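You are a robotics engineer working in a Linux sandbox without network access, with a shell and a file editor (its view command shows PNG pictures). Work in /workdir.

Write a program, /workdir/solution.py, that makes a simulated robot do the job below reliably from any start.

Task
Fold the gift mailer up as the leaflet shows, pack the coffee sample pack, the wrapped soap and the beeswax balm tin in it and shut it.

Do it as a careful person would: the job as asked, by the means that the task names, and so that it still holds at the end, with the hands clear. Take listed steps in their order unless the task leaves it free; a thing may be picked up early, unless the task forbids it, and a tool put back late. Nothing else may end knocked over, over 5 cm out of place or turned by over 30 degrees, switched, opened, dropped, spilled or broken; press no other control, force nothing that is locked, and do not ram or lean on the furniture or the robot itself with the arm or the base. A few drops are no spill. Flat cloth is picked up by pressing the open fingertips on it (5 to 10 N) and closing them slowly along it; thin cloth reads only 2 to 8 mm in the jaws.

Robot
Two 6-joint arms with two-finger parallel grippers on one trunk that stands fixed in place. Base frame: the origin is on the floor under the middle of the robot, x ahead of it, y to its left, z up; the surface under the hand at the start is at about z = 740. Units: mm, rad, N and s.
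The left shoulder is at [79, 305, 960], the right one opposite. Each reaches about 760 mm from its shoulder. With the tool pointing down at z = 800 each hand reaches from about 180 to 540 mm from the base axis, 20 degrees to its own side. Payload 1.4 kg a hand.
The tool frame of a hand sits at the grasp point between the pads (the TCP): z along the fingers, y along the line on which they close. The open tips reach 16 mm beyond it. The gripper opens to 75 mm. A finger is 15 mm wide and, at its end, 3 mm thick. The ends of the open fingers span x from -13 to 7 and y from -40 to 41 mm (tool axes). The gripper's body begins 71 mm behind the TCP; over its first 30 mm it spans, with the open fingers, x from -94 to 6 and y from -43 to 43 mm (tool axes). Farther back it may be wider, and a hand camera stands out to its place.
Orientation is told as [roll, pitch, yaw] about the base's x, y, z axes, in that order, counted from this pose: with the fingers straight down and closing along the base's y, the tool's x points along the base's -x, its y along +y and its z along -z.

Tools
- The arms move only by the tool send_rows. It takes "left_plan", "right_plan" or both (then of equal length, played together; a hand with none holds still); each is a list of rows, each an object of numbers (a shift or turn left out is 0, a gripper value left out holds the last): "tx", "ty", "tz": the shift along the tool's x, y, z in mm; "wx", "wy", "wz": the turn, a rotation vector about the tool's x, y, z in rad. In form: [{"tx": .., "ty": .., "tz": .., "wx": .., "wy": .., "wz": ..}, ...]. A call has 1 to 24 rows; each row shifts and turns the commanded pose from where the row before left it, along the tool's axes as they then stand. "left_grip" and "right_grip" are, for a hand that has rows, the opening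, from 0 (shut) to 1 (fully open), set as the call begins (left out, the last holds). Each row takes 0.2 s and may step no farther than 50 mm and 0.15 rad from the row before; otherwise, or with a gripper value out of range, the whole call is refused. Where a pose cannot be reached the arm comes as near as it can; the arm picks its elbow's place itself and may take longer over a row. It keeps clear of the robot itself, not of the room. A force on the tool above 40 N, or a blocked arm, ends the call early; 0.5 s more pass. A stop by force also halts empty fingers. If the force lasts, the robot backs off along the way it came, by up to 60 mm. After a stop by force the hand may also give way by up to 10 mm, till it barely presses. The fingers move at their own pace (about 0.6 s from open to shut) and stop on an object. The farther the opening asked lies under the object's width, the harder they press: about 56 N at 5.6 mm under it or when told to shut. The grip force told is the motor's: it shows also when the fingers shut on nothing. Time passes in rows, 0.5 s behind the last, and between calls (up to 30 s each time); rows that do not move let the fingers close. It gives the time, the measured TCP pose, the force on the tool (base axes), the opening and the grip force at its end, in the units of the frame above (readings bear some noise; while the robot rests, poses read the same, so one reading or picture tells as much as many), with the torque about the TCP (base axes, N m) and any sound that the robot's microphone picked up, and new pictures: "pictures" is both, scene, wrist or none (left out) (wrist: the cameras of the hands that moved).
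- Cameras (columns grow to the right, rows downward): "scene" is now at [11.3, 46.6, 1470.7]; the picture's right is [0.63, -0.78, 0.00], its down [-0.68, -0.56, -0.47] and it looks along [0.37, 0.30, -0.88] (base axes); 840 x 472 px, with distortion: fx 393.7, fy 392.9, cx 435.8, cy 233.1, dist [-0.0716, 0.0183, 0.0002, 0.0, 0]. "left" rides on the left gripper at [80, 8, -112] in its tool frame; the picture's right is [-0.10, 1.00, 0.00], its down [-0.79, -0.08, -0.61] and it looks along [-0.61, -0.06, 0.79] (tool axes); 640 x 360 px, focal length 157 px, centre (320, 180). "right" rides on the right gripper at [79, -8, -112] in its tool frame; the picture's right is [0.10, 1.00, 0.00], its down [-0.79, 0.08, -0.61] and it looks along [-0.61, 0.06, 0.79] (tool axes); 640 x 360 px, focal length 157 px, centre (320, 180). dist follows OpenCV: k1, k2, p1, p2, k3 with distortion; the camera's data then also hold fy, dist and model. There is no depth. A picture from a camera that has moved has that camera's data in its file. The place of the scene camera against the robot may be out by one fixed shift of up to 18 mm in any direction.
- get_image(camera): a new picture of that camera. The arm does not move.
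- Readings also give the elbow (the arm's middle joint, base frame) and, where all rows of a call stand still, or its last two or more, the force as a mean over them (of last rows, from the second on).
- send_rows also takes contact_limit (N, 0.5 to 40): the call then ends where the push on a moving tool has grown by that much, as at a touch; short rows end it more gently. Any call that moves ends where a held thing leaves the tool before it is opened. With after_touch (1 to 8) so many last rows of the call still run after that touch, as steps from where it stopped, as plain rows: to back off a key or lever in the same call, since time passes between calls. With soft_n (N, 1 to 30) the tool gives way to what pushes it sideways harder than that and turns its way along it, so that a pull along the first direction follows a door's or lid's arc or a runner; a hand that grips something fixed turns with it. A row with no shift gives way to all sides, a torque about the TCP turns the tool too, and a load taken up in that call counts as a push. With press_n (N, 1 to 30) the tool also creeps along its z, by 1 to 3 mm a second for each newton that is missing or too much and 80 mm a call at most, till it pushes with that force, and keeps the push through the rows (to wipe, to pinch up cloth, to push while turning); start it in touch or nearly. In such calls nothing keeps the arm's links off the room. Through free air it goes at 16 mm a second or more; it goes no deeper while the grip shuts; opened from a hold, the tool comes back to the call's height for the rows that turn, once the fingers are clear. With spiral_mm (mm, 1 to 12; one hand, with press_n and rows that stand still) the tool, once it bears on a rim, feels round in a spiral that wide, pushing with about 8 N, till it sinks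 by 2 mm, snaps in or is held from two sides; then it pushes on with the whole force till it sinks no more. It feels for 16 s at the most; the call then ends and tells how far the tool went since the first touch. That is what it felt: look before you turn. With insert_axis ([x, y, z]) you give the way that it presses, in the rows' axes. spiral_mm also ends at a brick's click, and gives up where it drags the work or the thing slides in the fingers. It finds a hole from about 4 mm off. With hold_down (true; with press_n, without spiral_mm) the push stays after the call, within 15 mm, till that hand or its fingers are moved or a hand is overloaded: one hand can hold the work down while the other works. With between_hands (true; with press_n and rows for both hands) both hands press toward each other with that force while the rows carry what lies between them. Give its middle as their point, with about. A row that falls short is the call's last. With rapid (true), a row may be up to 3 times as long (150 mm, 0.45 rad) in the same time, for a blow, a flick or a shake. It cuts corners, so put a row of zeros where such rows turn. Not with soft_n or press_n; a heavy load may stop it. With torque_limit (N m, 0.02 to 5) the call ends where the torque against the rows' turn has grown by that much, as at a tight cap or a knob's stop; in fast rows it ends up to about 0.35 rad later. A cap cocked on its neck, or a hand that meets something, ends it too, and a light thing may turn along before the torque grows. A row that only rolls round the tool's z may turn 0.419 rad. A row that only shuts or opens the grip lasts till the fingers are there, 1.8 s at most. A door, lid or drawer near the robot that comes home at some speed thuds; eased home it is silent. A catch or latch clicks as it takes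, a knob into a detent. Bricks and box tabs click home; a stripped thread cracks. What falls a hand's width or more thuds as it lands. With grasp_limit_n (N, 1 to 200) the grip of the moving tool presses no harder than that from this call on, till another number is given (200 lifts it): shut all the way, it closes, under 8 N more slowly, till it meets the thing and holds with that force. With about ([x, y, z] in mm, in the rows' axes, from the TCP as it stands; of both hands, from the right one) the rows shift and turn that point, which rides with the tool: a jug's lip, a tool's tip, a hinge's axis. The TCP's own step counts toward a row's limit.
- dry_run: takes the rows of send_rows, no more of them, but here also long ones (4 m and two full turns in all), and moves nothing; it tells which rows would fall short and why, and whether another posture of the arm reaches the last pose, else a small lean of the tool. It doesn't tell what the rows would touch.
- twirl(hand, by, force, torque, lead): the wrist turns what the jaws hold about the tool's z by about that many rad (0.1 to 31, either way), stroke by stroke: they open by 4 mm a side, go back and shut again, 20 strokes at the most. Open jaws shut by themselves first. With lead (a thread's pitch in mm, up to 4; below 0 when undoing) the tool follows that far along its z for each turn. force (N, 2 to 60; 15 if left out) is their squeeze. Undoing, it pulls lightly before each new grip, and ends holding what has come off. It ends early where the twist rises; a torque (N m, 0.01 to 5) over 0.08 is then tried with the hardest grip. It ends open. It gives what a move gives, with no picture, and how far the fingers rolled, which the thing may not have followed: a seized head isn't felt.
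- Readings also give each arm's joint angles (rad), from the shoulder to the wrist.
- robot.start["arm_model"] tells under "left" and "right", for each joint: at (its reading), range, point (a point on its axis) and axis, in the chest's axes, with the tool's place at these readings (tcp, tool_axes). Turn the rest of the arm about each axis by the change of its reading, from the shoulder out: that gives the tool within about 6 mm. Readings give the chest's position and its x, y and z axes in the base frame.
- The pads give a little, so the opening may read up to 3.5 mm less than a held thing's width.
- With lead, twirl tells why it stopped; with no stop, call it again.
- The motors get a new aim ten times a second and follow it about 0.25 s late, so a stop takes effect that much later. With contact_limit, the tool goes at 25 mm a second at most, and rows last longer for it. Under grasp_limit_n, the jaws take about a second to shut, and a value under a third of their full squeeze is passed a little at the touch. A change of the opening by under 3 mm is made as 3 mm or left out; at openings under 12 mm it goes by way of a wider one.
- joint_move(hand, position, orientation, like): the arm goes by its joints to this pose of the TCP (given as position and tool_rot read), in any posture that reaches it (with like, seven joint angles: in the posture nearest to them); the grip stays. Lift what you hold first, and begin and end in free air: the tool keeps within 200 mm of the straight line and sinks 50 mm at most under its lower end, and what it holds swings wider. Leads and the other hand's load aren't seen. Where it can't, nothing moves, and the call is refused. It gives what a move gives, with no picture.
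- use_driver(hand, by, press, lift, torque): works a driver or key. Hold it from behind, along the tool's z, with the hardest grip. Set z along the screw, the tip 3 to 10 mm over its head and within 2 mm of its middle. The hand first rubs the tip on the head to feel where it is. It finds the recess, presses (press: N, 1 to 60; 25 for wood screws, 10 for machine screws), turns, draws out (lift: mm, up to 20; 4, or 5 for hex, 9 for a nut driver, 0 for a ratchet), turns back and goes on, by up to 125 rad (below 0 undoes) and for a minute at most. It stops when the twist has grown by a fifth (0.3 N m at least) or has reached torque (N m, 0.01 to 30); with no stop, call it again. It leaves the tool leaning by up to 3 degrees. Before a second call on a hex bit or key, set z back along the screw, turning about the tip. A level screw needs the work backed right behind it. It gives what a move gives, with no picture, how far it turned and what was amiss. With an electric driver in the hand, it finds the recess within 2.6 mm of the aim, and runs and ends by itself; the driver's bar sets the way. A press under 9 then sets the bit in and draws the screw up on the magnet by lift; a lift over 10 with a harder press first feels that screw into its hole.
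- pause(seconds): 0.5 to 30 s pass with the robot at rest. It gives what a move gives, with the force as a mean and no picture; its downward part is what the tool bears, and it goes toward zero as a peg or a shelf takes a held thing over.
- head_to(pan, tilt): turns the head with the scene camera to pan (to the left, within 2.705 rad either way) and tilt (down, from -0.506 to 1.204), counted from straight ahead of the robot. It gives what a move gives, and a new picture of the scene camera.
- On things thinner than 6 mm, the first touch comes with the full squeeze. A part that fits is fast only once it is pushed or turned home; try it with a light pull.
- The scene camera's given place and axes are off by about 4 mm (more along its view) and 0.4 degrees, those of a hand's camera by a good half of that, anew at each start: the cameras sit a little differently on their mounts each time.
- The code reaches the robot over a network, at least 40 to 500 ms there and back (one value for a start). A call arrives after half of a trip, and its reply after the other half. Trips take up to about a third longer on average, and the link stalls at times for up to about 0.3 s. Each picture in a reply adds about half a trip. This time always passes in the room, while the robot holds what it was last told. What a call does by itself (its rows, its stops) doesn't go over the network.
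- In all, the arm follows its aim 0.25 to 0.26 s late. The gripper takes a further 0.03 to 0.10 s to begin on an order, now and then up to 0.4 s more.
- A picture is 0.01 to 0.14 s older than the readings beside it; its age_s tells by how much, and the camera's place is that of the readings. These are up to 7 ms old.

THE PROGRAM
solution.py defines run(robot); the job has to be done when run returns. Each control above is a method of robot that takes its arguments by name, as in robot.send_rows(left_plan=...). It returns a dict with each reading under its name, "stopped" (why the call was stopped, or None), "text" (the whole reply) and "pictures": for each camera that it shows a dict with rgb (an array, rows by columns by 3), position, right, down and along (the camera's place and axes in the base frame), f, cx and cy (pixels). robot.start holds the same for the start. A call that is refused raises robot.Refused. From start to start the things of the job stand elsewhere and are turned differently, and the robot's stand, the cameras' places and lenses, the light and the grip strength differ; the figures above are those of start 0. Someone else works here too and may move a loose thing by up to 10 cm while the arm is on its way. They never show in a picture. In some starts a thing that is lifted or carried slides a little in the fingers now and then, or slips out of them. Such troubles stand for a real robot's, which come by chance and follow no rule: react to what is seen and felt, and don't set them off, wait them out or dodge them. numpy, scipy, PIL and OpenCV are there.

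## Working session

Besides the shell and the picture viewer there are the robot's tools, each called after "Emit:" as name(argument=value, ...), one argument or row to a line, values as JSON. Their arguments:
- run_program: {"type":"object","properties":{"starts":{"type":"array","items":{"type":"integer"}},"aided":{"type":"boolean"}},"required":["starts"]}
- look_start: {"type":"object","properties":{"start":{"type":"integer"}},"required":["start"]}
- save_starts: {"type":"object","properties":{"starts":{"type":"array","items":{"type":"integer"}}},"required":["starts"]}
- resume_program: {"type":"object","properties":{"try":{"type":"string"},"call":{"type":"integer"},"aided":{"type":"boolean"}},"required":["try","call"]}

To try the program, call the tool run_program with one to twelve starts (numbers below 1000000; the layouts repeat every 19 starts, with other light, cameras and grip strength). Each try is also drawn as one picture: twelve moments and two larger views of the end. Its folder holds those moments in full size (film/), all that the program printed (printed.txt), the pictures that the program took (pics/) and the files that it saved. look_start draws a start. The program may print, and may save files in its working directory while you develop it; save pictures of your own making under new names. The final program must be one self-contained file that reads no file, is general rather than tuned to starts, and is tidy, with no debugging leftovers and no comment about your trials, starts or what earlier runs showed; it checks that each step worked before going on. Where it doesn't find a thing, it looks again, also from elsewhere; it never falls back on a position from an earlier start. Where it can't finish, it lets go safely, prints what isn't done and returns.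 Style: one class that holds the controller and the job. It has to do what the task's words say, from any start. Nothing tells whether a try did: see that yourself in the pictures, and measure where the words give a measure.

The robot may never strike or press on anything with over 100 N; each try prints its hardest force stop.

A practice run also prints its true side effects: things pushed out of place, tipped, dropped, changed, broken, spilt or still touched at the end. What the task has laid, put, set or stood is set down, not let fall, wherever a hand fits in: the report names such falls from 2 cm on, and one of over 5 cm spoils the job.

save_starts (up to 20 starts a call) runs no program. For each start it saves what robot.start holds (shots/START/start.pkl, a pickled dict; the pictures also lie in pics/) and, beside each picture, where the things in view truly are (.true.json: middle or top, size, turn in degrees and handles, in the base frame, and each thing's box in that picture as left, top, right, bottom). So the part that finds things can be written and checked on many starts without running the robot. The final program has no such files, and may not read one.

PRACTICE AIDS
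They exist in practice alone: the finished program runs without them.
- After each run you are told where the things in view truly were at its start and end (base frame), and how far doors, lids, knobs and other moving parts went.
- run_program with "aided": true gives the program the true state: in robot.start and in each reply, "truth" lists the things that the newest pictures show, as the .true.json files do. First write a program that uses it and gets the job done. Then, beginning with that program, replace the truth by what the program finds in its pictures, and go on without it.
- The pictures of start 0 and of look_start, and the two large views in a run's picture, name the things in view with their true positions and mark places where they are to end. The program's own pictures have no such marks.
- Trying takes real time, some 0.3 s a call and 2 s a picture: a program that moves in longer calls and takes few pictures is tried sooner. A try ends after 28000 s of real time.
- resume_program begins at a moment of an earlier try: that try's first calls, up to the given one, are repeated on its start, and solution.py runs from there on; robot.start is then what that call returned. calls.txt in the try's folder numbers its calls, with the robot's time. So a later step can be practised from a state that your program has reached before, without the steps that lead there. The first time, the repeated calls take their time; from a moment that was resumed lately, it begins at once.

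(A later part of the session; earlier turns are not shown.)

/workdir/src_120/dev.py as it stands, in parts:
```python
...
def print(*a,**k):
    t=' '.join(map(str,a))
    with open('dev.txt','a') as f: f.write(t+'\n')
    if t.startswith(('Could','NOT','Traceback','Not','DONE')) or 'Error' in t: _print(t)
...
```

```bash
cd /workdir; cat src/g_fold.py; ls runs/121_start3969/pics | grep png | sort -n | tr '\n' ' '
```

```text
    # ---- Folding the tray

    def hold(self, hand, point, tool, force=(0, 0, -16)):
        """Presses a fingertip on the mailer to keep it in place."""
        self.move(hand, (point + (0, -70, 170), tool), (point + 90 * UP, tool), grip=0)
        self.look(hand)
        self.move(hand, (point + 18 * UP, tool))
        self.move(hand, (point + 2 * UP, tool), (point, tool, -4 * UP), (point, tool, force), step=8)

    def unhold(self, hand, point, tool):
        self.move(hand, (point, tool, -4 * UP), (point + 5 * UP, tool), (point + 90 * UP, tool),
                  (point + (0, -70, 170), tool), step=25)

    def prise(self, crease, x):
        """Lifts a flap off the table: one fingertip presses on its crease, the other grips its edge and rocks it up."""
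        (_, y), (end, _) = PANELS[crease][1:3]
        width = max(end * (v - y) for _, v in PANELS[crease][3])
        edge, outward, pad = vec(x, y + end * width, 0), end * Y, end * (width + 8) / 2

        def tool(lean):
            return attitude(180, 0, -end * lean)

        self.move('left', (edge + 8 * outward + 90 * UP, tool(-8)), pad=pad, grip=width + 8, grasp_limit_n=200)
        self.look('left')
        self.steer('left', edge + 8 * outward + 8 * UP, tool(-8), pad=pad, step=25)
        self.move('left', (edge + 8 * outward, tool(-8)), (edge + 8 * outward, tool(-8), -6 * UP), pad=pad, step=8)
        edge[2] = self.tip('left', pad)[2]
        self.steer('left', edge - 2 * outward, tool(-8), -2 * outward - 4 * UP, pad=pad, step=6, within=2.5, most=2, tries=2)
        point = self.tip('left', pad) - 1.5 * pad * tool(-3)[:, 1]
        self.move('left', (point, tool(-3), -5 * UP), (point, tool(-3), -15 * UP), pad=-pad / 2, step=8)
        self.grip('left', width - 6, 18)
        self.wait(.6)
        if self.reading['left_grip_force'] < 5:
            raise Setback(f'the edge of the {crease} is not in the fingers')
        pad = -end * self.reading['left_opening'] / 2
        point = vec(*self.tip('left', pad)[:2], CARD)
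        self.expect(crease, 21, 8)
        self.move('left', *[(point, tool(lean), -18 * UP) for lean in np.linspace(0, 48, 15)], pad=pad)
        self.wait(4)
        self.move('left', (point + UP, tool(48)), pad=pad, grip=72, grasp_limit_n=200)
        self.move('left', (point + 30 * UP, tool(48)), (point + 90 * UP, tool(0)), pad=pad)
        self.look('left', shift=5)

    def raise_walls(self):
        """The right hand folds the front wall over and keeps it down while the left hand does so with the back wall."""
        def way(end, angle, radius, lean, push=0., height=0.):
            slant = np.interp(angle, (40, 70, 110, 134, 140), (40, 70, 92, 112, 130))     # the wall trails the fingertip's arc
            return arc(28, end, angle, radius) + height * UP, attitude(180, 0, end * lean), push * vec(0, -end * sin(slant), cos(slant))

        def front(*values):
            return [way(-1, *value) for value in values]

        def back(*values):
            return [way(1, *value) for value in values]

        holder = vec(-15, 10, CARD), attitude(180, -5, 35)
        self.hold('left', *holder)
        self.move('right', *front((3, 75, 45, 0, 70)), grip=0)
        self.look('right')
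        self.steer('right', *way(-1, 3, 75, 45), step=25, within=2)
        self.steer('right', *way(-1, 6, 41, 48), step=15, within=3, most=1.5, tries=2)
        point, tool, _ = way(-1, 141, 44, 60)
        if self.follow('right', functools.partial(way, -1),
                       [(6, 41, 48, .7), (30, 39, 56, 2.5), (60, 40, 68, 3.3), (100, 41, 74, 4), (118, 42, 74, 4.5),
                        (134, 46, 66, 5)]):
            self.move('right', *[(point, tool, (0, *force)) for force in ((5, -4.5), (4.5, -7), (3.5, -9.5))], step=10)
        if self.tip('right')[1] < -40 or self.tip('right')[2] < 6:
            raise Setback('the front wall does not fold over')
        self.expect('front wall', 140, 4)
        self.unhold('left', *holder)
        for ear in ('left front ear', 'right front ear'):
            self.expect(ear, -8, 5)
        self.move('left', *back((1, 218, 42, 0, 70)), grip=0)
        self.look('left', shift=4)
        self.steer('left', *way(1, 1, 218, 45), step=25, within=2)
        self.move('left', *back((1.5, 189, 45), (10, 185, 45), (30, 178, 45, .5), (50, 172, 45, .7), (70, 166, 45, 1)),
                  step=25)
        self.wait(2)
        self.move('left', *back((50, 172, 45, .5), (30, 178, 50), (3, 170, 60)), step=25)
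        self.move('left', *back((4, 100, 60), (7, 42, 60, .5)), step=20)
        self.move('left', *back((25, 42, 60, 1.5), (40, 42, 60, 2.5)), step=15)
        if not self.follow('left', functools.partial(way, 1),
                           [(40, 42, 60, 2.5), (60, 42, 64, 3), (100, 42, 64, 4), (132, 42, 48, 5)]):
            raise Setback('the back wall does not fold over')
        self.move('left', *back((140, 42, 42, 8)), step=15)
        self.wait(8)
        self.move('left', *back((125, 42, 45, 3), (100, 42, 45, 1), (70, 42, 45), (55, 60, 45), (45, 120, 45)), step=25)
        self.move('right', *front((135, 42, 56, 4), (110, 43, 50, 1.5), (65, 43, 45), (65, 110, 45)), step=25)
        for crease, angle in (('front wall', 82), ('back wall', 78), ('left front ear', 0), ('right front ear', 0)):
            self.expect(crease, angle, 5)
        for crease in ('lid', 'tuck flap'):
            self.doubt(crease, 3)

    def fold_ears(self, side):
        """Sweeps the two ears of a side inwards, low down, so that their walls keep their set."""
        hand, other = hands(side)
        holder = vec(-30 * side, -3, CARD), facing(-side, 12, 27)

        def way(angle, gap, outward, forward, push=0., radius=33., height=0.):
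            point, inward = self.on_panel(ear, side * (85 + radius), end * 65, gap, {wall: self[wall], ear: angle})
            return vec(*point[:2], max(point[2], 14) + height), facing(side, outward, forward), push * inward

        def sweep(leans):
            self.doubt(wall, 3)
            self.look(hand)
            self.steer(hand, *way(0, 29 - 5 * end, *leans[0], 0, 26), step=25, within=3, tries=2)
            self.look(hand)
            self.expect(ear, 88, 8)
            knots = (0, 20, 0, 25), (3, 10, .3, 25), (30, 7, .9, 27), (90, 4, 1.1, 32), (120, 4, 1.2, 33), (151, 5, 1.2, 33)
            self.follow(hand, way, [(*knot[:2], *lean, *knot[2:]) for knot, lean in zip(knots, leans)], boost=1.5)
            self.wait(5)
            self.move(hand, way(120, 5, *leans[4], .8), way(90, 6, *leans[3]), way(60, 14, *leans[2]), step=25)

        self.hold(other, *holder)
        end, wall, ear = -1, 'front wall', f'{hand} front ear'
        if self[ear] < SET:
            self.move(hand, way(0, 60, 30, 7, height=170), way(0, 30, 48, 7, height=80), grip=0)
            sweep(((48, 8), (48, 8), (48, 12), (42, 15), (42, 14), (44, 12)))
            self.move(hand, way(40, 12, 45, 15, 0, 60), step=25)
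        else:
            self.move(hand, way(0, 0, 30, 7, 0, 90, 170), way(0, 0, 48, 7, 0, 85, 60), grip=0)
        end, wall, ear = 1, 'back wall', f'{hand} back ear'
        if self[ear] < SET:
            self.move(hand, way(0, -10, 48, 8, 0, 75, 5), way(0, 26, 48, 5, 0, 70), step=30)
            sweep(((48, 5), (48, 5), (48, 12), (42, 30), (40, 34), (40, 36)))
        self.move(hand, way(40, 14, 45, 20, 0, 60), way(40, 14, 45, 20, 0, 80, 80), way(40, 14, 30, 20, 0, 130, 165), step=25)
        self.unhold(other, *holder)

    def lid_grip(self, side, angle, tilt=None, back=0.):
        """Where the hand that is free pinches the lid, standing at that angle, while this side is worked on."""
        height, lean = (110, 55) if side > 0 else (92, 64)
        tool = turned(X, (tilt or angle) - 90) @ attitude(0, -side * lean)
        return arc(-60 * side, 1, angle, height) - back * tool[:, 2], tool

    def take_lid(self, side):
        """Pinches the lid, stands it upright and presses the mailer down by it. Tells the pose that holds it so."""
        hand = hands(side)[1]
        self.move(hand, self.lid_grip(side, 80, 97, 110), grip=60, grasp_limit_n=200)
        self.look(hand)
        angle = self['back wall'] + self['lid'] / 2
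        self.move(hand, self.lid_grip(side, angle, 97, 100), self.lid_grip(side, angle + 3, 92, 50), step=30)
        self.steer(hand, *self.lid_grip(side, angle + 5, 90), step=20)
        self.move(hand, self.lid_grip(side, 90), grip=0, step=8)
        self.wait(.5)
        if not 1 < self.reading[hand + '_opening'] < 6:
            raise Setback('the lid is not in the fingers')
        self.expect('back wall', 89, 3)
        self.expect('lid', 3, 3)
        holder = *self.lid_grip(side, 92), -6 * UP
        self.steer(hand, *holder, step=8, within=3)
        return holder

    def drop_lid(self, side):
        hand = hands(side)[1]
        self.move(hand, self.lid_grip(side, 92))
        self.grip(hand, 60)
        self.move(hand, self.lid_grip(side, 90, 96, 100))
        self.expect('back wall', 85, 6)
        self.doubt('lid', 4)

    def square_front_wall(self, side):
        """Pushes the front wall upright, or its ears would stand too high for a side wall to close over them."""
        hand, tool = hands(side)[0], facing(side, 20, 20)

        def way(angle, gap, push=0., height=0.):
            return arc(30 * side, -1, angle, 38) + (0, -gap, height), tool, push * Y

        start = self['front wall']
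        self.move(hand, way(start, 45, 0, 140), way(start, 20, 0, 45), grip=0)
        self.look(hand, shift=5)
        self.steer(hand, *way(start, 16), step=20, within=3)
        self.steer(hand, *way(95, 7, 1.8), step=8, most=1, tries=2)
        self.wait(5)
        self.move(hand, way(start, 14), way(start, 25, 0, 70), step=20)
        self.expect('front wall', 85, 4)

    def roll_side(self, side):
        """Rolls a side flap over the ears and locks it, going on from how it stands, while the other hand holds the lid."""
        hand = hands(side)[0]
        wall, curl = self[f'{hand} outer wall'], self[f'{hand} wall top'] + self[f'{hand} inner wall']

        def way(wall, curl, radius, outward, forward, push, pull=0.):
            outer, top, inner, normal = (vec(side * cos(a), 0, sin(a))
                                         for a in (wall, wall + .7 * curl, wall + curl, wall + curl + 90))
            return (vec(side * 88.2, -16, CARD / 2) + 53.2 * outer + 6.7 * top + radius * inner - 2 * normal,
                    facing(side, outward, forward), push * normal + pull * inner)

        self.rolling = {hand}
        holder = self.take_lid(side)
        if self['front wall'] < 84:
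            self.square_front_wall(side)
        if curl < 70:
            self.get_under(side, holder)
            self.move(hand, way(20, 10, 36, 45, 15, .7), way(50, 16, 38, 42, 18, 1), way(75, 20, 38, 35, 28, 1.2),
                      way(90, 30, 36, 32, 34, 1.8), pad=3 * side, step=15)
            self.move(hand, way(90, 55, 35, 28, 38, 2.5), pad=28 * side, grip=50, step=10)
            self.move(hand, way(90, 75, 35, 26, 40, 2.8), way(90, 92, 35, 22, 40, 2.8, .5), pad=28 * side, step=10)
        elif wall < 82 or curl < 160:
            point, tool, _ = way(wall - 6, 80, 30, 22 + .7 * (90 - wall), 30, 0)
            self.move(hand, (point + (side * 50, -40, 100), tool), (point + (side * 20, -10, 40), tool), pad=28 * side, grip=50)
            self.look(hand, shift=5)
            self.steer(hand, point, tool, pad=28 * side, step=15, within=3)
            self.move(hand, way((wall + 90) / 2, 85, 33, 22 + .35 * (90 - wall), 36, .3, 1), way(90, 92, 35, 22, 40, 1.5, 1.5),
                      pad=28 * side, step=10)
        else:
            self.move(hand, (vec(side * 130, -80, 180), facing(side, 10, 30)), (vec(side * 90, -35, 85), facing(side, 0, 38)),
                      grip=26)
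            self.look(hand, shift=5)
            self.steer(hand, vec(side * 85.5, -16, 62), facing(side, 0, 38), step=15)
        if wall < 82 or curl < 160:
            for opening, x, y, z, outward, push in ((46, 94, -4, 38, 10, 2.5), (39, 92, 2, 28, 3, 2), (28, 91, 6, 22, 0, 1.2)):
                self.steer(hand, vec(side * x, y, z), facing(side, outward, 38), vec(-side, 0, -push),
                           pad=-side * opening / 2, grip=opening, step=8, within=4, most=2, tries=2)
        self.lock(side)
        self.drop_lid(side)

    def get_under(self, side, holder):
        """Lifts the mailer by its lid, slips a finger under a side flap and sets the mailer down again."""
        (hand, other), (spot, grasp, load) = hands(side), holder

        def way(x, z, outward):
            return vec(side * x, 0, z), facing(side, outward, 15)

        self.move(hand, way(235, 170, 30), way(232, 70, 40), pad=3 * side, grip=0, grasp_limit_n=200)
        self.look(hand, shift=5)
        self.steer(hand, *way(222, 8, 50), pad=3 * side, step=25)
        self.steer(other, spot + 32 * UP, grasp, step=10, within=3)
        self.move(hand, way(186, 8, 50), way(186, 25, 48), pad=3 * side, step=15)
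        self.move(other, (spot, grasp), (spot, grasp, load / 2), holder, step=10)
        self.expect(f'{hand} outer wall', 11, 6)
        self.look(hand, shift=4)

    def lock(self, side):
        """Forks the double wall lightly and strokes it down till its tab clicks home."""
        hand = hands(side)[0]
        point, tool = vec(side * 85.5, 8, 24), facing(side, 0, 38)
        for opening in (9.2, 8.9, 8.6, 9.):
            self.steer(hand, point, tool, -.7 * UP, step=8, within=3)
            self.grip(hand, opening)
            with contextlib.suppress(Setback):                  # the fingertips may slip down to the wall's foot
                self.move(hand, (point - 10 * UP, tool, (0, 3, -14)), step=8)
            self.wait(1.5)
            self.move(hand, (self.tip(hand), tool), step=12)
            if hand in self.locked:
                for crease, angle in LOCKED.items():
                    self.expect(f'{hand} {crease}', angle, 2)
                break
            if self.reading[hand + '_grip_force'] < 1.5 and abs(self.tip(hand)[0]) > 91:
                break
            self.grip(hand, 14)
        self.grip(hand, 24)
        self.move(hand, (self.tip(hand) - 110 * tool[:, 2], tool), (vec(side * 150, -60, 200), facing(side, 10, 30)), step=25)
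        self.doubt('front wall', 4)
000_left.png 000_right.png 000_scene.png 002_scene.png 003_scene.png 006_scene.png 008_left.png 009_right.png 017_scene.png 019_left.png 020_right.png 029_scene.png 031_left.png 032_right.png 040_scene.png 042_left.png 061_left.png 063_scene.png 064_left.png 065_right.png 067_left.png 085_left.png 087_scene.png 088_left.png 089_right.png 091_left.png 096_right.png 122_left.png 147_scene.png 148_left.png 149_right.png 152_left.png 156_right.png 171_left.png 180_scene.png 181_left.png 182_right.png 185_left.png 189_right.png 205_left.png 229_scene.png 230_left.png 231_right.png 235_left.png 247_scene.png 249_left.png 253_right.png 256_right.png 272_right.png 274_right.png 300_scene.png 301_left.png 302_right.png 304_left.png 308_right.png 311_right.png 332_right.png 335_right.png 356_scene.png 357_left.png 358_right.png 360_right.png 364_left.png 367_left.png 388_left.png 391_left.png 413_scene.png 414_left.png 415_right.png 417_right.png 427_left.png 436_left.png 491_scene.png 492_left.png 493_right.png 496_left.png 508_scene.png 510_right.png 520_left.png 572_scene.png 573_left.png 574_right.png 576_right.png 587_left.png 642_scene.png 643_left.png 644_right.png 647_left.png 658_scene.png 660_right.png 670_left.png 723_scene.png 724_left.png 725_right.png 728_left.png 738_scene.png 740_right.png 751_left.png 759_left.png 810_scene.png 811_left.png 812_right.png 814_right.png 825_left.png 876_scene.png 877_left.png 878_right.png 
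```

View /workdir/runs/121_start3969/film.png

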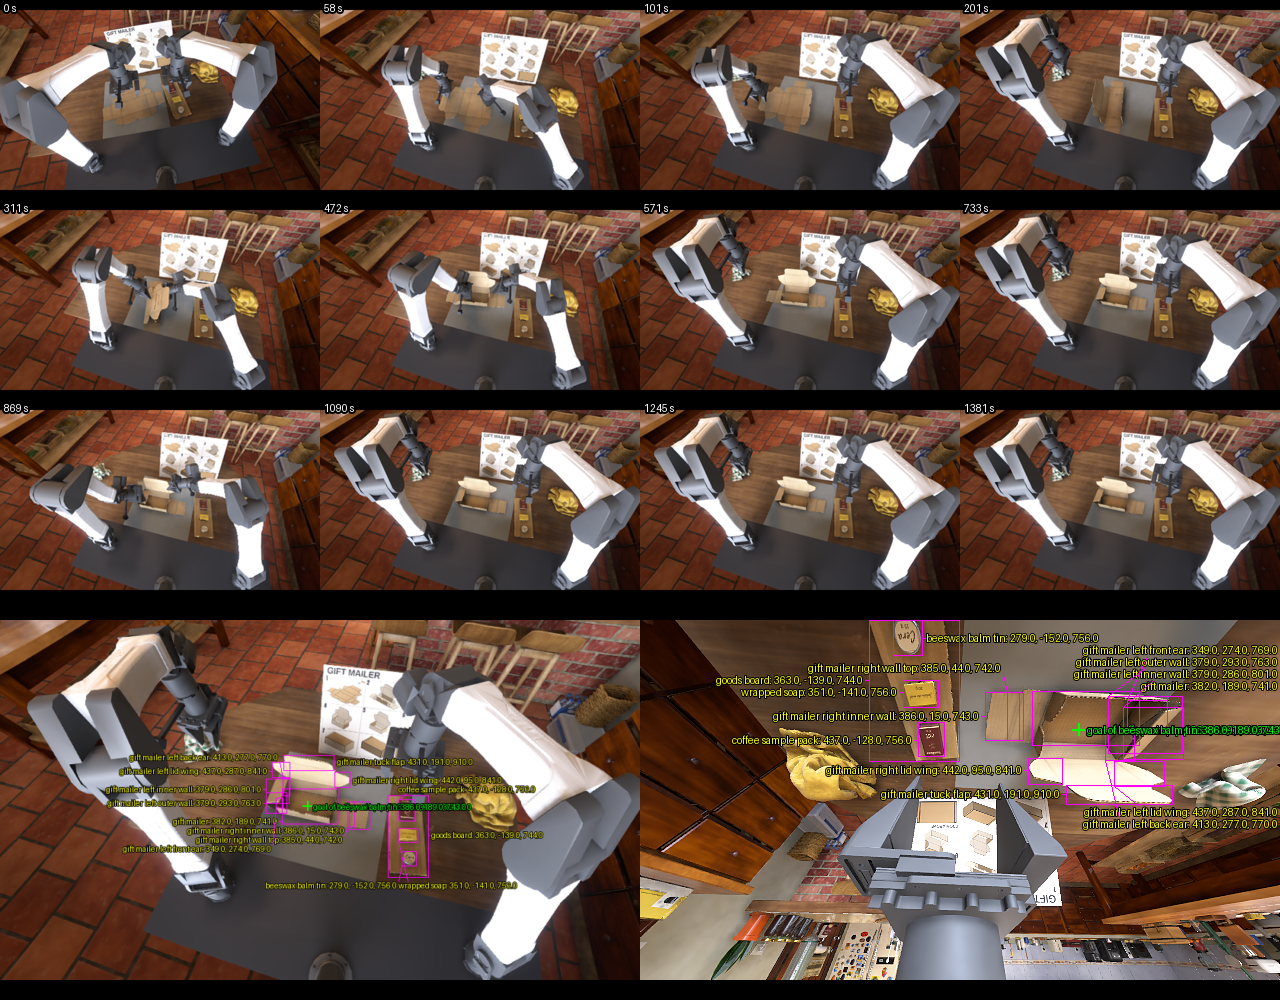

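```bash
cd /workdir; cat mp.py; python mp.py runs/121_start3969 413_scene 414_left 417_right 427_left 436_left 491_scene 492_left 520_left 572_scene 587_left 642_scene 670_left; sed -n 430,495p runs/121_start3969/calls.txt | tr '\n' ';' | cut -c1-1800; cat lg.sh tr.sh; cat y/base.py y/main.py
```

```text
"""mp.py DIR names... -> v/a.png"""
import sys,cv2,numpy as np
ims=[]
for n in sys.argv[2:]:
    im=cv2.resize(cv2.imread(f'runs/{sys.argv[1]}/pics/{n}.png'),(640,360));cv2.putText(im,n,(5,20),0,.6,(0,255,255),2);ims.append(im)
while len(ims)%2: ims.append(ims[0]*0)
cv2.imwrite('v/a.png',np.vstack([np.hstack(ims[i:i+2]) for i in range(0,len(ims),2)]))
430 656.1 s send_rows;431 658.2 s pause;432 659.6 s send_rows;433 660.9 s send_rows;434 661.9 s send_rows;435 662.7 s send_rows;436 663.5 s send_rows;437 664.4 s send_rows;438 665.9 s pause;439 667.9 s send_rows;440 670.0 s pause;441 671.4 s send_rows;442 672.7 s send_rows;443 674.1 s send_rows;444 676.9 s send_rows;445 677.7 s send_rows;446 679.2 s send_rows;447 680.4 s send_rows;448 684.2 s send_rows;449 684.2 s get_image;450 684.4 s get_image;451 684.5 s get_image;452 711.6 s send_rows;453 715.0 s send_rows;454 715.1 s get_image;455 716.2 s send_rows;456 717.2 s send_rows;457 718.0 s send_rows;458 720.8 s send_rows;459 722.1 s pause;460 725.8 s send_rows;461 726.5 s send_rows;462 727.9 s send_rows;463 729.7 s send_rows;464 733.2 s send_rows;465 733.3 s get_image;466 737.3 s send_rows;467 737.4 s get_image;468 738.9 s send_rows;469 740.0 s send_rows;470 740.8 s send_rows;471 742.1 s send_rows;472 743.1 s pause;473 745.3 s send_rows;474 746.1 s send_rows;475 746.9 s send_rows;476 749.5 s send_rows;477 749.5 s get_image;478 750.8 s send_rows;479 753.4 s send_rows;480 754.4 s send_rows;481 755.2 s send_rows;482 756.6 s send_rows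;483 757.6 s send_rows;484 758.6 s send_rows;485 759.4 s send_rows;486 760.4 s send_rows;487 761.3 s send_rows;488 762.1 s send_rows;489 763.9 s send_rows;490 765.5 s pause;491 767.4 s send_rows;492 769.5 s pause;493 771.1 s send_rows;494 772.5 s send_rows;495 773.2 s send_rows;
#!/bin/bash
# lg.sh RUN START [from-pattern]: condensed log
awk -v p="${3:-.}" '$0~p{f=1} f' runs/$1_start$2/dev.txt | grep -v "^== check\|^locate\|^tips\|held thing" | awk '!/^ look/ || /\(/ || /tilt/ || / 0\.[0-7]/' | sed 's/box \[ */[/; s/err \[[^]]*\]//; s/\.\( \|\]\)/\1/g' | tr -s ' ' | cut -c1-${4:-150}
#!/bin/bash
# tr.sh RUN START a b: compact trace
awk -v a=$3 -v b=$4 '$1>=a&&$1<=b' runs/$1_start$2/trace.txt | tr -s ' ' | sed 's/\. / /g; s/\.\]/]/g; s/\[ /[/g; s/ 0.0 0.0 / /; s/,//g' | cut -c1-${5:-100}
def _look(s,*c,**k):
    try: return MailerJob.look(s,*c,**k)
    finally: print(' look',s.robot.n,*[x[0] for x in c],f'{s.share:.2f}',s.tstr())
def _survey(s,*a):
    try: return MailerJob.survey(s,*a)
    finally:
        d=max(np.linalg.norm(s.forward(h,s.joints(h))[0]-s.forward(h,s.aim[h])[0]) for h in HANDS)
        print(' survey',s.robot.n,f'{s.share:.2f}',s.tstr(True),f'DRIFT {d:.0f}' if d>12 else '')
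def _explain(s,*a): s.share=MailerJob.explain(s,*a);return s.share
def _recon(s,*a): s.share=MailerJob.reconsider(s,*a);return s.share
Dev.reconsider=_recon
def _solve(s,hand,*way,pad=0.):
    s.robot.ways.append((s.stage,s.robot.n,hand,way,pad));return MailerJob.solve(s,hand,*way,pad=pad)
Dev.look=_look;Dev.survey=_survey;Dev.explain=_explain;Dev.solve=_solve;Dev.share=0;Dev.done=-1
def _play(s,paths,*a,**k):
    MailerJob.play(s,paths,*a,**k)
    if s.peek:
        d=s.robot.get_image(camera='scene');T=s.robot.fresh;b=s.true_box()
        print('  peek',s.robot.n,*[f'{h[0]} {s.tip(h).round()}' for h in paths],b.round() if b is not None else '',f"tilt {T['gift mailer']['tilt']}" if 'gift mailer' in T and T['gift mailer']['tilt'] else '',*[f"{short(n)}={T[n]['now']:.0f}" for n in CREASES if n in T and abs(T[n]['now'])>1.5])
Dev.play=_play;Dev.peek=False
def _note(s,r):
    MailerJob.note(s,r)
    with open('trace.txt','a') as f: f.write(f"{s.robot.n} l {s.tip('left').round()} r {s.tip('right').round()} {r['left_opening']} {r['right_opening']} {r['left_force']} {r['right_force']}\n")
Dev.note=_note
def _follow(s,hand,*a,**k):
    r=MailerJob.follow(s,hand,*a,**k)
    if not r: print('follow short',s.robot.n,hand,s.tip(hand).round())
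    return r
def _locate(s,name,shot,radius):
    r=MailerJob.locate(s,name,shot,radius);print('locate',name,shot['name'],r,s.to_box(s.goods[name][0]).round(),round(s.goods[name][1]-s['box'][2]));return r
def _shove(s,*a):
    print('shove',s.robot.n,np.round(a),np.round(s.board[0]),round(np.angle(s.board[1],True)),np.round(s.displaced));return MailerJob.shove(s,*a)
Dev.follow=_follow;Dev.locate=_locate;Dev.shove=_shove
def _gap(s):
    r=MailerJob.gap_shade(s);_print('gap',round(float(r),2),s.robot.fresh.get('lid',{}).get('now'));return r
Dev.gap_shade=_gap
def main(j):
    j.__dict__.setdefault('packed',set());j.__dict__.setdefault('tries',collections.Counter());j.__dict__.setdefault('count',0)
    if j.done>=0 and not j.__dict__.get('overview'): sh=j.robot.start;c=dict(name='scene',place=vec(0,0,1400),axes=np.diag([1.,-1,-1]));j.overview=c,j.gaze(c)
    try:
        if j.done<0: j.get_ready();j.done=0
        while True:
            i,st=next(((i,st) for i,st in enumerate(j.steps()) if not st[1]),(99,None))
            if i>=STOP: break
            j.stage=st[0];j.peek=i+1 in PEEK;print('--',st[0]);j.advance()
            j.done=next((i for i,st in enumerate(j.steps()) if not st[1]),19)
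            j.check(str(j.robot.n))
        print('DONE',j.robot.n,j.reading['t'],{k:v for k,v in j.tries.items() if v>1})
    except Setback as e: print('NOT DONE',e)
PEEK=()[ WARN:0@0.008] global loadsave.cpp:275 findDecoder imread_('runs/runs/121_start3969/pics/413_scene.png'): can't open/read file: check file path/integrity
Traceback (most recent call last):
  File "/workdir/mp.py", line 5, in <module>
    im=cv2.resize(cv2.imread(f'runs/{sys.argv[1]}/pics/{n}.png'),(640,360));cv2.putText(im,n,(5,20),0,.6,(0,255,255),2);ims.append(im)
cv2.error: OpenCV(4.12.0) /io/opencv/modules/imgproc/src/resize.cpp:4208: error: (-215:Assertion failed) !ssize.empty() in function 'resize'
```

View /workdir/v/a.png

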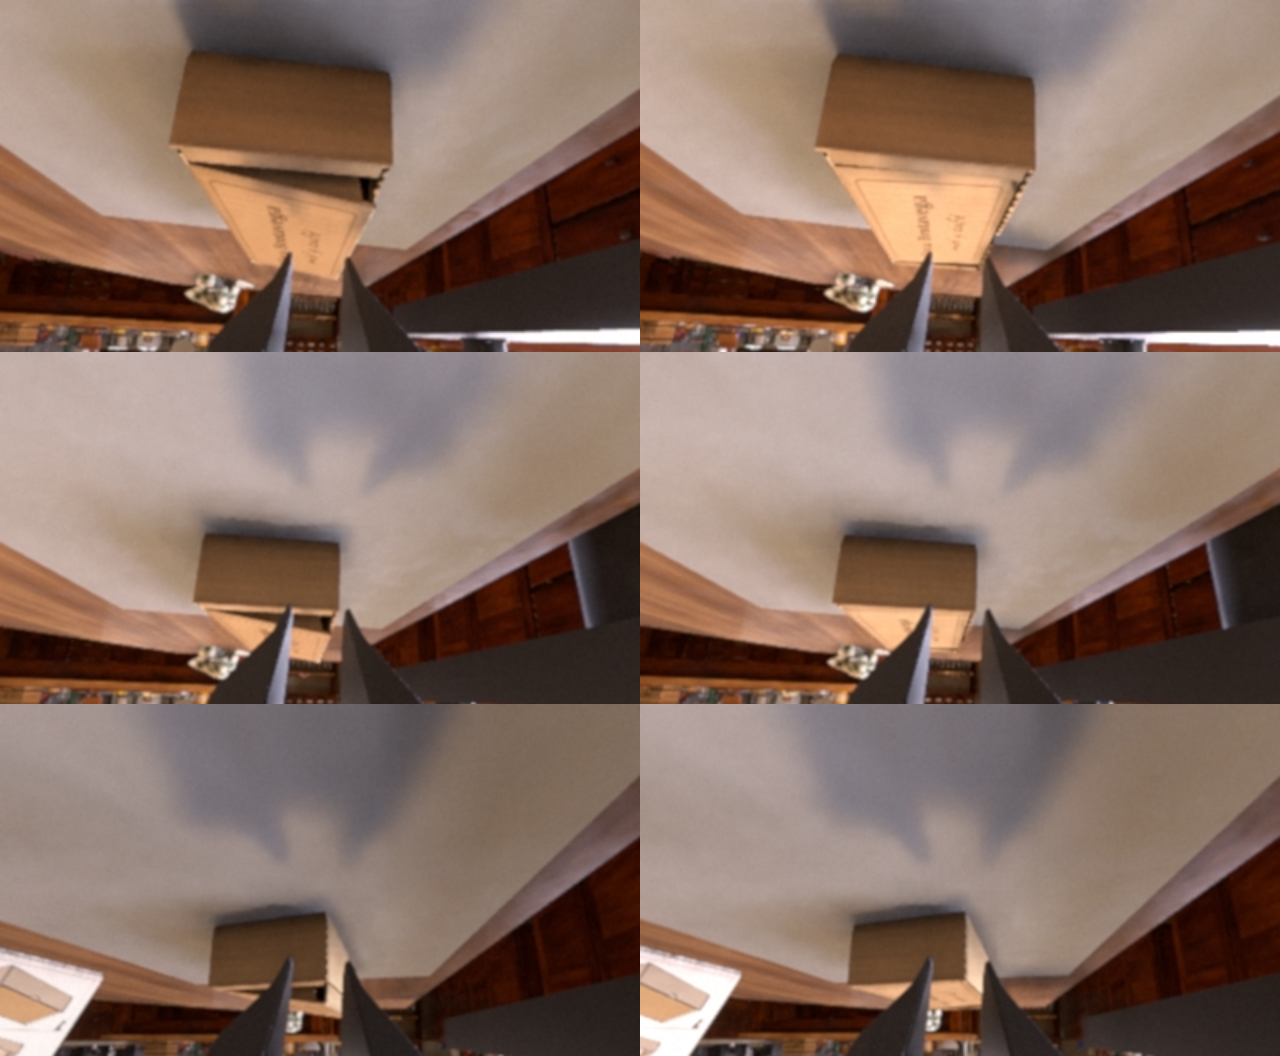

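```bash
cd /workdir && python mp.py 121_start3969 413_scene 414_left 427_left 436_left 491_scene 492_left 520_left 587_left; cat mk.py; sed -n 1,200p src/e_motion.py
```

```text
"""mk.py exp.py STOP [run ckname] -> dev solution.py"""
import sys,glob,base64,pickle
s=''.join(open(f).read() for f in sorted(glob.glob('src/[a-y]_*.py')))
st=''
if len(sys.argv)>3:
    f=glob.glob(f'runs/{sys.argv[3]}*/ck_{sys.argv[4]}.pkl')[0];b=open(f,'rb').read();st=base64.b64encode(b).decode();print(f.split('/')[1],'call',pickle.loads(b)[0])
open('solution.py','w').write(s+f'\nSTOP={sys.argv[2]}\nSTATE={st!r}\n'+open('src/dev.py').read().replace('exec(DEVX)',open(sys.argv[1]).read()))
compile(open('solution.py').read(),'solution.py','exec')

    # ---- Moving

    def tip(self, hand, pad=0.):
        """Where the fingertip truly is; pad is its distance from the middle, along the tool's y."""
        tcp, tool = self.forward(hand, self.posture(hand))[:2]
        return self.to_box(tcp + tool @ vec(0, pad, TIP))

    def tool(self, hand):
        return self.heading().T @ self.forward(hand, self.posture(hand))[1]

    def levers(self, hand, q, point):
        """How a point on the tool moves for each joint's turn, in the mailer's axes."""
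        _, _, pivots, axes = self.forward(hand, q)
        return np.cross(axes, self.to_world(point) - pivots) @ self.heading(), axes

    def spring(self, hand, point):
        """The soft arm's stiffness at a point on the tool, as a matrix."""
        levers = self.levers(hand, self.posture(hand), point)[0]
        return np.linalg.inv(levers.T @ (levers / STIFFNESS[:, None]) / 1000)

    def command(self, hand, point, tool, force=(0, 0, 0), pad=0.):
        """The joint command under which the soft arm has its fingertip at the point while it pushes with the force,
        and the room that this leaves to the arm's limits and to the platform."""
        tool = self.heading() @ tool
        q, room = self.inverse(hand, self.to_world(point) - tool @ vec(0, pad, TIP), tool)
        levers, axes = self.levers(hand, q, point)
        give = levers @ vec(*force) / 1000 / STIFFNESS
        excess = max(np.linalg.norm(give @ levers) / np.clip(16 + 6 * np.linalg.norm(force), 50, 120),
                     np.linalg.norm(give @ axes) / .34)
        q = q - np.radians(self[hand]) + give / max(excess, 1)      # a larger lag would count as a blocked arm
        limits = self.chain[hand]['limits']
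        to_limits = np.degrees(np.minimum(q - limits[:, 0], limits[:, 1] - q).min())
        return q, min(room, to_limits, (self.platform_gap(hand, q) - 17) / 2)

    def solve(self, hand, point, tool, *force, pad=0.):
        """The joint command for a pose, with the tool turned a little about its fingertip if it is out of reach else."""
        for give in (0, 2, 4, 7, 10, 14, 19):
            q, room = max((self.command(hand, point, turned(axis, give) @ tool, *force, pad=pad)
                           for axis in (AXES if give else [UP])), key=lambda option: option[1])
            if room > 0:
                return q
        raise Setback(f'the {hand} hand cannot reach {np.round(self.to_world(point))}')

    def play(self, paths, step=40., grips=None, **options):
        """Takes the hands together through lists of joint commands; grips are openings in mm."""
        length = max(map(len, paths.values()))
        goals = [{hand: path[min(index, len(path) - 1)] for hand, path in paths.items()} for index in range(length)]
        options.update({hand + '_grip': float(opening) / 75 for hand, opening in (grips or {}).items()})
        stops, held = 0, dict(self.aim)
        while goals:
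            plans, ends = self.rows(goals, step)
            self.send(**{hand + '_plan': plan[:24] for hand, plan in plans.items()}, **options)
            if self.reading['stopped'] or 'out of reach' in self.reading['text']:
                stops += 1 if 'held thing' in str(self.reading['stopped']) else 3
                self.aim.update({hand: self.joints(hand) for hand in paths})
                if stops > 5:
                    raise Setback('an arm was stopped')
                nearest = np.argmin([sum(np.abs(goal[hand] - self.aim[hand]).sum() for hand in paths) for goal in goals])
                goals = [{**held, **goal} for goal in goals[nearest:]]      # a stop slackens the resting hand, too
            else:
                reached, self.aim = ends[:24][-1][0], {**self.aim, **ends[:24][-1][1]}
                goals = goals[reached:]

    def rows(self, goals, step):
        """Rows for each hand and, for each row, how many goals are reached by then and the commands at its end."""
        plans, ends, last = {hand: [] for hand in goals[0]}, [], self.aim
        for index, goal in enumerate(goals):
            count = max(self.rows_needed(hand, last[hand], q, step) for hand, q in goal.items())
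            lines = {hand: np.linspace(last[hand], q, count + 1) for hand, q in goal.items()}
            for hand, line in lines.items():
                poses = [self.forward(hand, q)[:2] for q in line]
                for (here, tool), (there, next_tool) in zip(poses, poses[1:]):
                    values = np.r_[tool.T @ (there - here), rotvec(tool.T @ next_tool)]
                    plans[hand].append(dict(zip(('tx', 'ty', 'tz', 'wx', 'wy', 'wz'), map(float, values))))
            ends += [(index + k // count, {hand: line[k] for hand, line in lines.items()}) for k in range(1, count + 1)]
            last = goal
        return plans, ends

    def rows_needed(self, hand, start, goal, step):
        poses = [self.forward(hand, q)[:2] for q in np.linspace(start, goal, 7)]
        need = max(max(np.linalg.norm(b[0] - a[0]) / step, np.linalg.norm(rotvec(a[1].T @ b[1])) / .14)
                   for a, b in zip(poses, poses[1:]))
        return max(1, int(np.ceil(6 * need)))

    def move(self, hand, *ways, pad=0., grip=None, **options):
        """One hand goes through ways of (point, tool axes[, force])."""
        self.play({hand: [self.solve(hand, *way, pad=pad) for way in ways]},
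                  grips=None if grip is None else {hand: grip}, **options)

    def steer(self, hand, point, tool, force=(0, 0, 0), pad=0., within=1.5, most=3., tries=3, **options):
        """Goes to a pose, then makes up for what the soft arm falls short by, with so many newtons at most."""
        extra = np.zeros(3)
        for _ in range(tries):
            self.move(hand, (point, tool, force + extra), pad=pad, **options)
            error = point - self.tip(hand, pad)
            if np.linalg.norm(error) < within:
                break
            extra = capped(extra + self.spring(hand, point) @ error, most)
        return error

    def follow(self, hand, way, knots, holder=None, share=1., pad=0., boost=3.):
        """Pushes a fingertip through way(*knot) for these knots, never far ahead of where it has got to, while the
        other hand, at the holder's point, takes up that share of the push. Tells whether it got to the end."""
        other = HANDS[hand == 'left']
        knots = np.concatenate([np.linspace(a, b, 30) for a, b in zip(knots, knots[1:])])
        points = np.array([way(*knot)[0] for knot in knots])
        run = np.r_[0, np.cumsum(np.linalg.norm(np.diff(points, axis=0), axis=1))]

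        def at(distance):
            return way(*(np.interp(distance, run, column) for column in knots.T))

        reached, push, sideways, stalls = 0, 0, np.zeros(3), 0
        for _ in range(int(run[-1] / 2.3) + 6):
            goal = min(reached + 7, run[-1])
            point, tool, force = at(goal)
            heading = unit(point - at(goal - 3)[0])
            force = force + push * heading + sideways
            paths = {hand: [self.solve(hand, point, tool, force, pad=pad)]}
            if holder:
                paths[other] = [self.solve(other, *holder[:2], holder[2] - share * force * (1, 1, 0))]
            self.play(paths, step=12)
            error = point - self.tip(hand, pad)
            short = error @ heading
            if goal - short > run[-1] - 2:
                return True
            stalls = stalls + 1 if push >= boost and goal - short < reached + 1 else 0
            if stalls > 1:
                break
            push = np.clip(push + .15 * short, -1, boost)
            sideways = capped(sideways + .5 * self.spring(hand, point) @ (error - short * heading), 2)
            reached = max(goal - short, 0)
        return False

    def grip(self, hand, opening, limit=200):
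        """Opens or shuts the fingers while the arm rests."""
        self.send(**{hand + '_plan': [{}] * 3, hand + '_grip': opening / 75}, grasp_limit_n=limit)
        if self.reading['stopped']:
            self.wait(1)

    def send(self, **call):
        self.note(self.robot.send_rows(**call))

    def wait(self, seconds):
        self.note(self.robot.pause(seconds=seconds))

    def note(self, reply):
        self.reading = reply
        if 'click' in reply['text']:
            self.locked |= self.rolling
        if reply['stopped']:
            self.aim = {hand: self.joints(hand) for hand in HANDS}

    def park(self, poses):
        """Takes the hands out of the scene camera's view of the work."""
        for _ in range(3):
            try:
                return self.play({hand: [self.inverse(hand, *pose)[0]] for hand, pose in poses.items()})
            except self.troubles:
                self.withdraw()
        raise Setback('the arms do not get out of the way')
```

View /workdir/v/a.png

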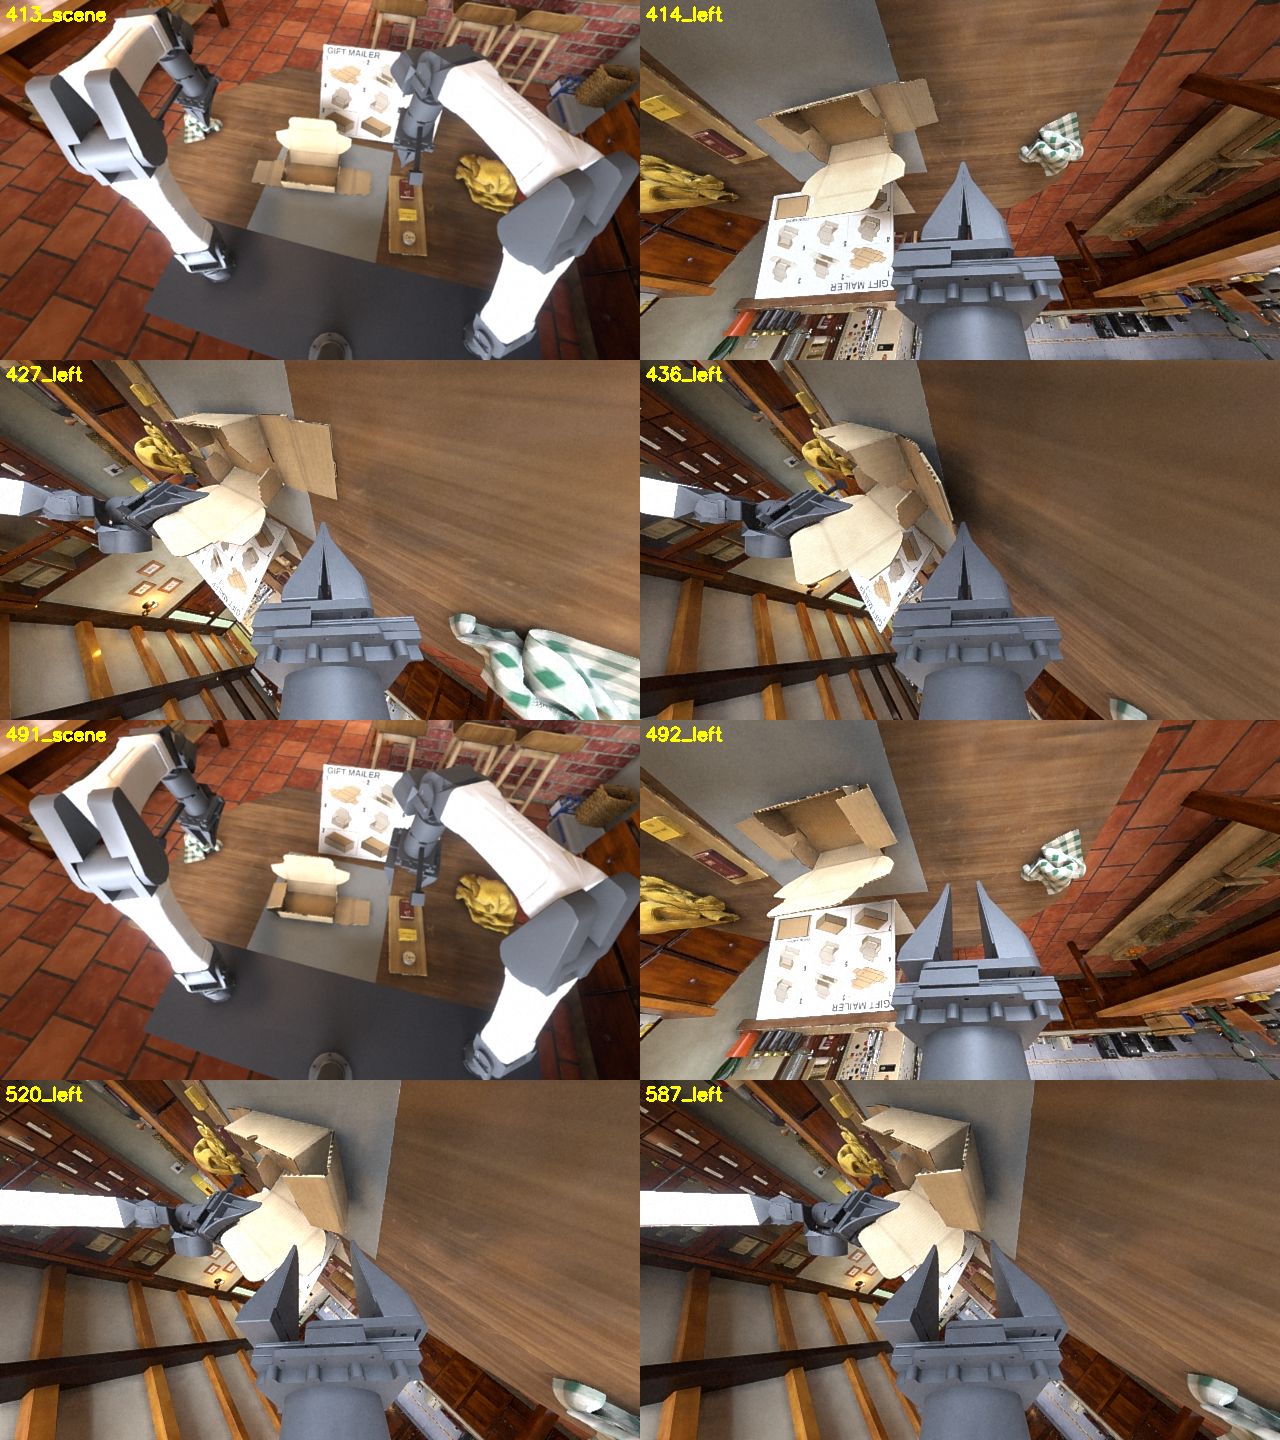

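```bash
cd /workdir && sed -n 392,432p runs/121_start3969/calls.txt | tr '\n' ';'; echo; cat src/dev.py; sed -n 1,140p src/c_sight.py | grep -n "def " ; grep -n "def __init__" -A40 src/b_kin.py
```

```text
392 603.4 s send_rows;393 604.1 s send_rows;394 605.7 s send_rows;395 608.5 s send_rows;396 608.5 s get_image;397 612.1 s send_rows;398 613.5 s send_rows;399 614.9 s send_rows;400 615.8 s send_rows;401 616.8 s send_rows;402 617.8 s send_rows;403 618.6 s send_rows;404 619.9 s send_rows;405 620.6 s send_rows;406 621.7 s send_rows;407 622.7 s send_rows;408 623.5 s send_rows;409 625.7 s send_rows;410 627.3 s pause;411 629.3 s send_rows;412 631.5 s pause;413 633.1 s send_rows;414 635.0 s send_rows;415 635.8 s send_rows;416 636.8 s send_rows;417 637.6 s send_rows;418 639.0 s send_rows;419 640.2 s send_rows;420 641.4 s send_rows;421 643.4 s send_rows;422 645.5 s pause;423 647.0 s send_rows;424 648.2 s send_rows;425 649.0 s send_rows;426 649.8 s send_rows;427 650.5 s send_rows;428 652.6 s send_rows;429 654.1 s pause;430 656.1 s send_rows;431 658.2 s pause;432 659.6 s send_rows;

import pickle, base64, time, traceback
np.set_printoptions(precision=1, suppress=True, linewidth=200)
_print=print
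def print(*a,**k):
    t=' '.join(map(str,a))
    with open('dev.txt','a') as f: f.write(t+'\n')
    if t.startswith(('Could','NOT','Traceback','Not','DONE')) or 'Error' in t: _print(t)
def short(n): return ''.join(w[0] for w in n.split())
class Counter:
    def __init__(s,r,n=0): s.r=r;s.n=n;s.start=r.start;s.Refused=r.Refused;s.truth={};s.log=[];s.ways=[];s.see(r.start);s.last=None
    def see(s,d):
        s.fresh={t['name'].replace('gift mailer ',''):t for t in d.get('truth',[])};s.truth.update(s.fresh)
    def __getattr__(s,k):
        f=getattr(s.r,k)
        def g(**kw):
            d=f(**kw);s.n+=1
            if d.get('pictures'): s.see(d);s.last=d
            x=[l for l in d['text'].split('\n') if not l.startswith(('t:','left_','right_','chest','head','stops so far')) and 'joints allow' not in l and 'picture' not in l and 'camera' not in l]
            if x and k!='get_image': print('!!',s.n,[l[:110] for l in x])
            return d
        return g
class Dev(MailerJob):
    stage=''
    def true_box(s):
        T=s.robot.fresh
        if 'gift mailer' not in T: return None
        PV={n:PANELS[n][1] for n in('front wall','back wall','left outer wall','right outer wall') if n in T}
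        A=np.array([(0,0)]+list(PV.values()),float);B=np.array([T['gift mailer']['centre'][:2]]+[T[n]['pivot'][:2] for n in PV],float)
        a=A-A.mean(0);c=B-B.mean(0)
        y=np.degrees(np.arctan2((a[:,0]*c[:,1]-a[:,1]*c[:,0]).sum(),(a*c).sum())) if len(A)>3 else T['gift mailer']['yaw']
        return np.r_[B.mean(0)-turned(UP,y)[:2,:2]@A.mean(0),y]
    def tstr(s,full=False):
        b=s.true_box();T=s.robot.fresh;o=''
        if b is not None:
            e=s['box']-b;e[2]=(e[2]+180)%360-180;o=f"box {b.round()} err {e}"+(f" tilt {T['gift mailer']['tilt']}" if T['gift mailer']['tilt'] else '')
        return o+' '+' '.join(f"{short(n)}={T[n]['now']:.0f}"+(f"({s[n]:.0f})" if abs(T[n]['now']-s[n])>3 else '') for n in CREASES if n in T and (abs(T[n]['now']-s[n])>3 or full and abs(T[n]['now'])>2))
    def shoot(s,name):
        sh=MailerJob.shoot(s,name);p=dict(s.robot.last['pictures'][name]);p['rgb']=cv2.imencode('.png',p['rgb'])[1]
        s.robot.log.append(dict(n=s.robot.n,stage=s.stage,name=name,picture=p,truth=s.robot.fresh,box=s.true_box(),state=s.state.copy(),cov=s.covariance.astype(np.float32),cast=dict(getattr(s,'cast',{})),reading={k:v for k,v in s.reading.items() if k not in('pictures','truth','arm_model')}))
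        return sh
    def check(s,name):
        st={k:v for k,v in s.__dict__.items() if k not in('robot','reading','panel_map','troubles')}
        pickle.dump((s.robot.n,st),open(f'ck_{name}.pkl','wb'));print('== checkpoint',name,s.robot.n,s.tstr(True))
exec(DEVX)
def run(robot):
    if STATE:
        n,st=pickle.loads(base64.b64decode(STATE));j=Dev.__new__(Dev);j.__dict__.update(st);j.robot=Counter(robot,n);j.reading=robot.start;j.troubles=Setback,robot.Refused;j.trace_blank()
    else: j=Dev(Counter(robot))
    try: main(j)
    except Exception: print(traceback.format_exc()[-900:])
    finally: pickle.dump(j.robot.log,open('log.pkl','wb'));pickle.dump(j.robot.ways,open('ways.pkl','wb'))
3:    def trace_blank(self):
24:    def panel_at(self, points):
28:    def shoot(self, name):
32:    def develop(self, name, picture):
47:    def balance(self, shot):
56:    def corrected(self, shot):
65:    def arm_mask(self, camera):
86:    def first_hit(self, eye, points, frames, spared):
98:    def edges(self, camera):
4:    def __init__(self, robot):
5-        self.robot = robot
6-        self.troubles = Setback, robot.Refused
7-        self.reading = robot.start
8-        self.chain = {hand: self.read_chain(robot.start['arm_model'][hand]) for hand in HANDS}
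9-        for hand in HANDS:
10-            self.chain[hand]['neutral'] = self.forward(hand, NEUTRAL)
11-        self.mount = {hand: self.read_mount(hand) for hand in HANDS}
12-        self.aim = {hand: self.joints(hand) for hand in HANDS}  # commanded joint angles
13-        self.state = np.zeros(ENDS[-1])
14-        self.covariance = np.diag(np.concatenate(list(UNKNOWNS.values())) ** 2)
15-        self.random = np.random.default_rng(0)
16-        self.trace_blank()
17-        self.cast = {}                                          # what each camera adds to the tones
18-        self.goods = {}                                         # middle of each one's top, and bearing of its length
19-        self.board = self.overview = None
20-        self.free = {}                                          # maps of the distance to the other things
21-        self.roomy = False
22-        self.displaced = 0j                                     # how far the board has been slid
23-        self.rolling, self.locked = set(), set()                # the side wall last worked on; those that have clicked
24-        self.taken = {}                                         # for each hand, the way back for what it has picked up
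25-        self.packed = set()
26-        self.home = False                                       # whether the lid was felt and seen to be all the way down
27-        self.tries = collections.Counter()
28-
29-    # ---- What is known
30-
31-    def __getitem__(self, name):
32-        values = self.state[SLOT[name]]
33-        return values[0] if len(values) == 1 else values.copy()
34-
35-    def expect(self, name, value, spread):
36-        """Forgets what was known of an unknown and takes it to lie near this value."""
37-        self.state[SLOT[name]] = value
38-        self.covariance[SLOT[name]] = self.covariance[:, SLOT[name]] = 0
39-        self.doubt(name, spread)
40-
41-    def doubt(self, name, spread):
42-        index = np.arange(len(self.state))[SLOT[name]]
43-        self.covariance[index, index] += np.square(spread)
44-
```

```bash
cd /workdir && cat > y/probe.py <<'E'
def run(robot):
    s = robot.start
    print(s['text'][:900])
    seen = {}
    for c in ('scene', 'left', 'right'):
        for t in robot.get_image(camera=c).get('truth', []):
            seen[t['name']] = t
    for n, t in seen.items():
        if n.startswith('gift'):
            print(n[5:], t.get('now'), t.get('centre'), t.get('yaw') if n == 'gift mailer' else '', t.get('tilt') if n == 'gift mailer' else '')
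    raise SystemError('probe only')
E
cp y/probe.py solution.py
```

```text
(no output)
```

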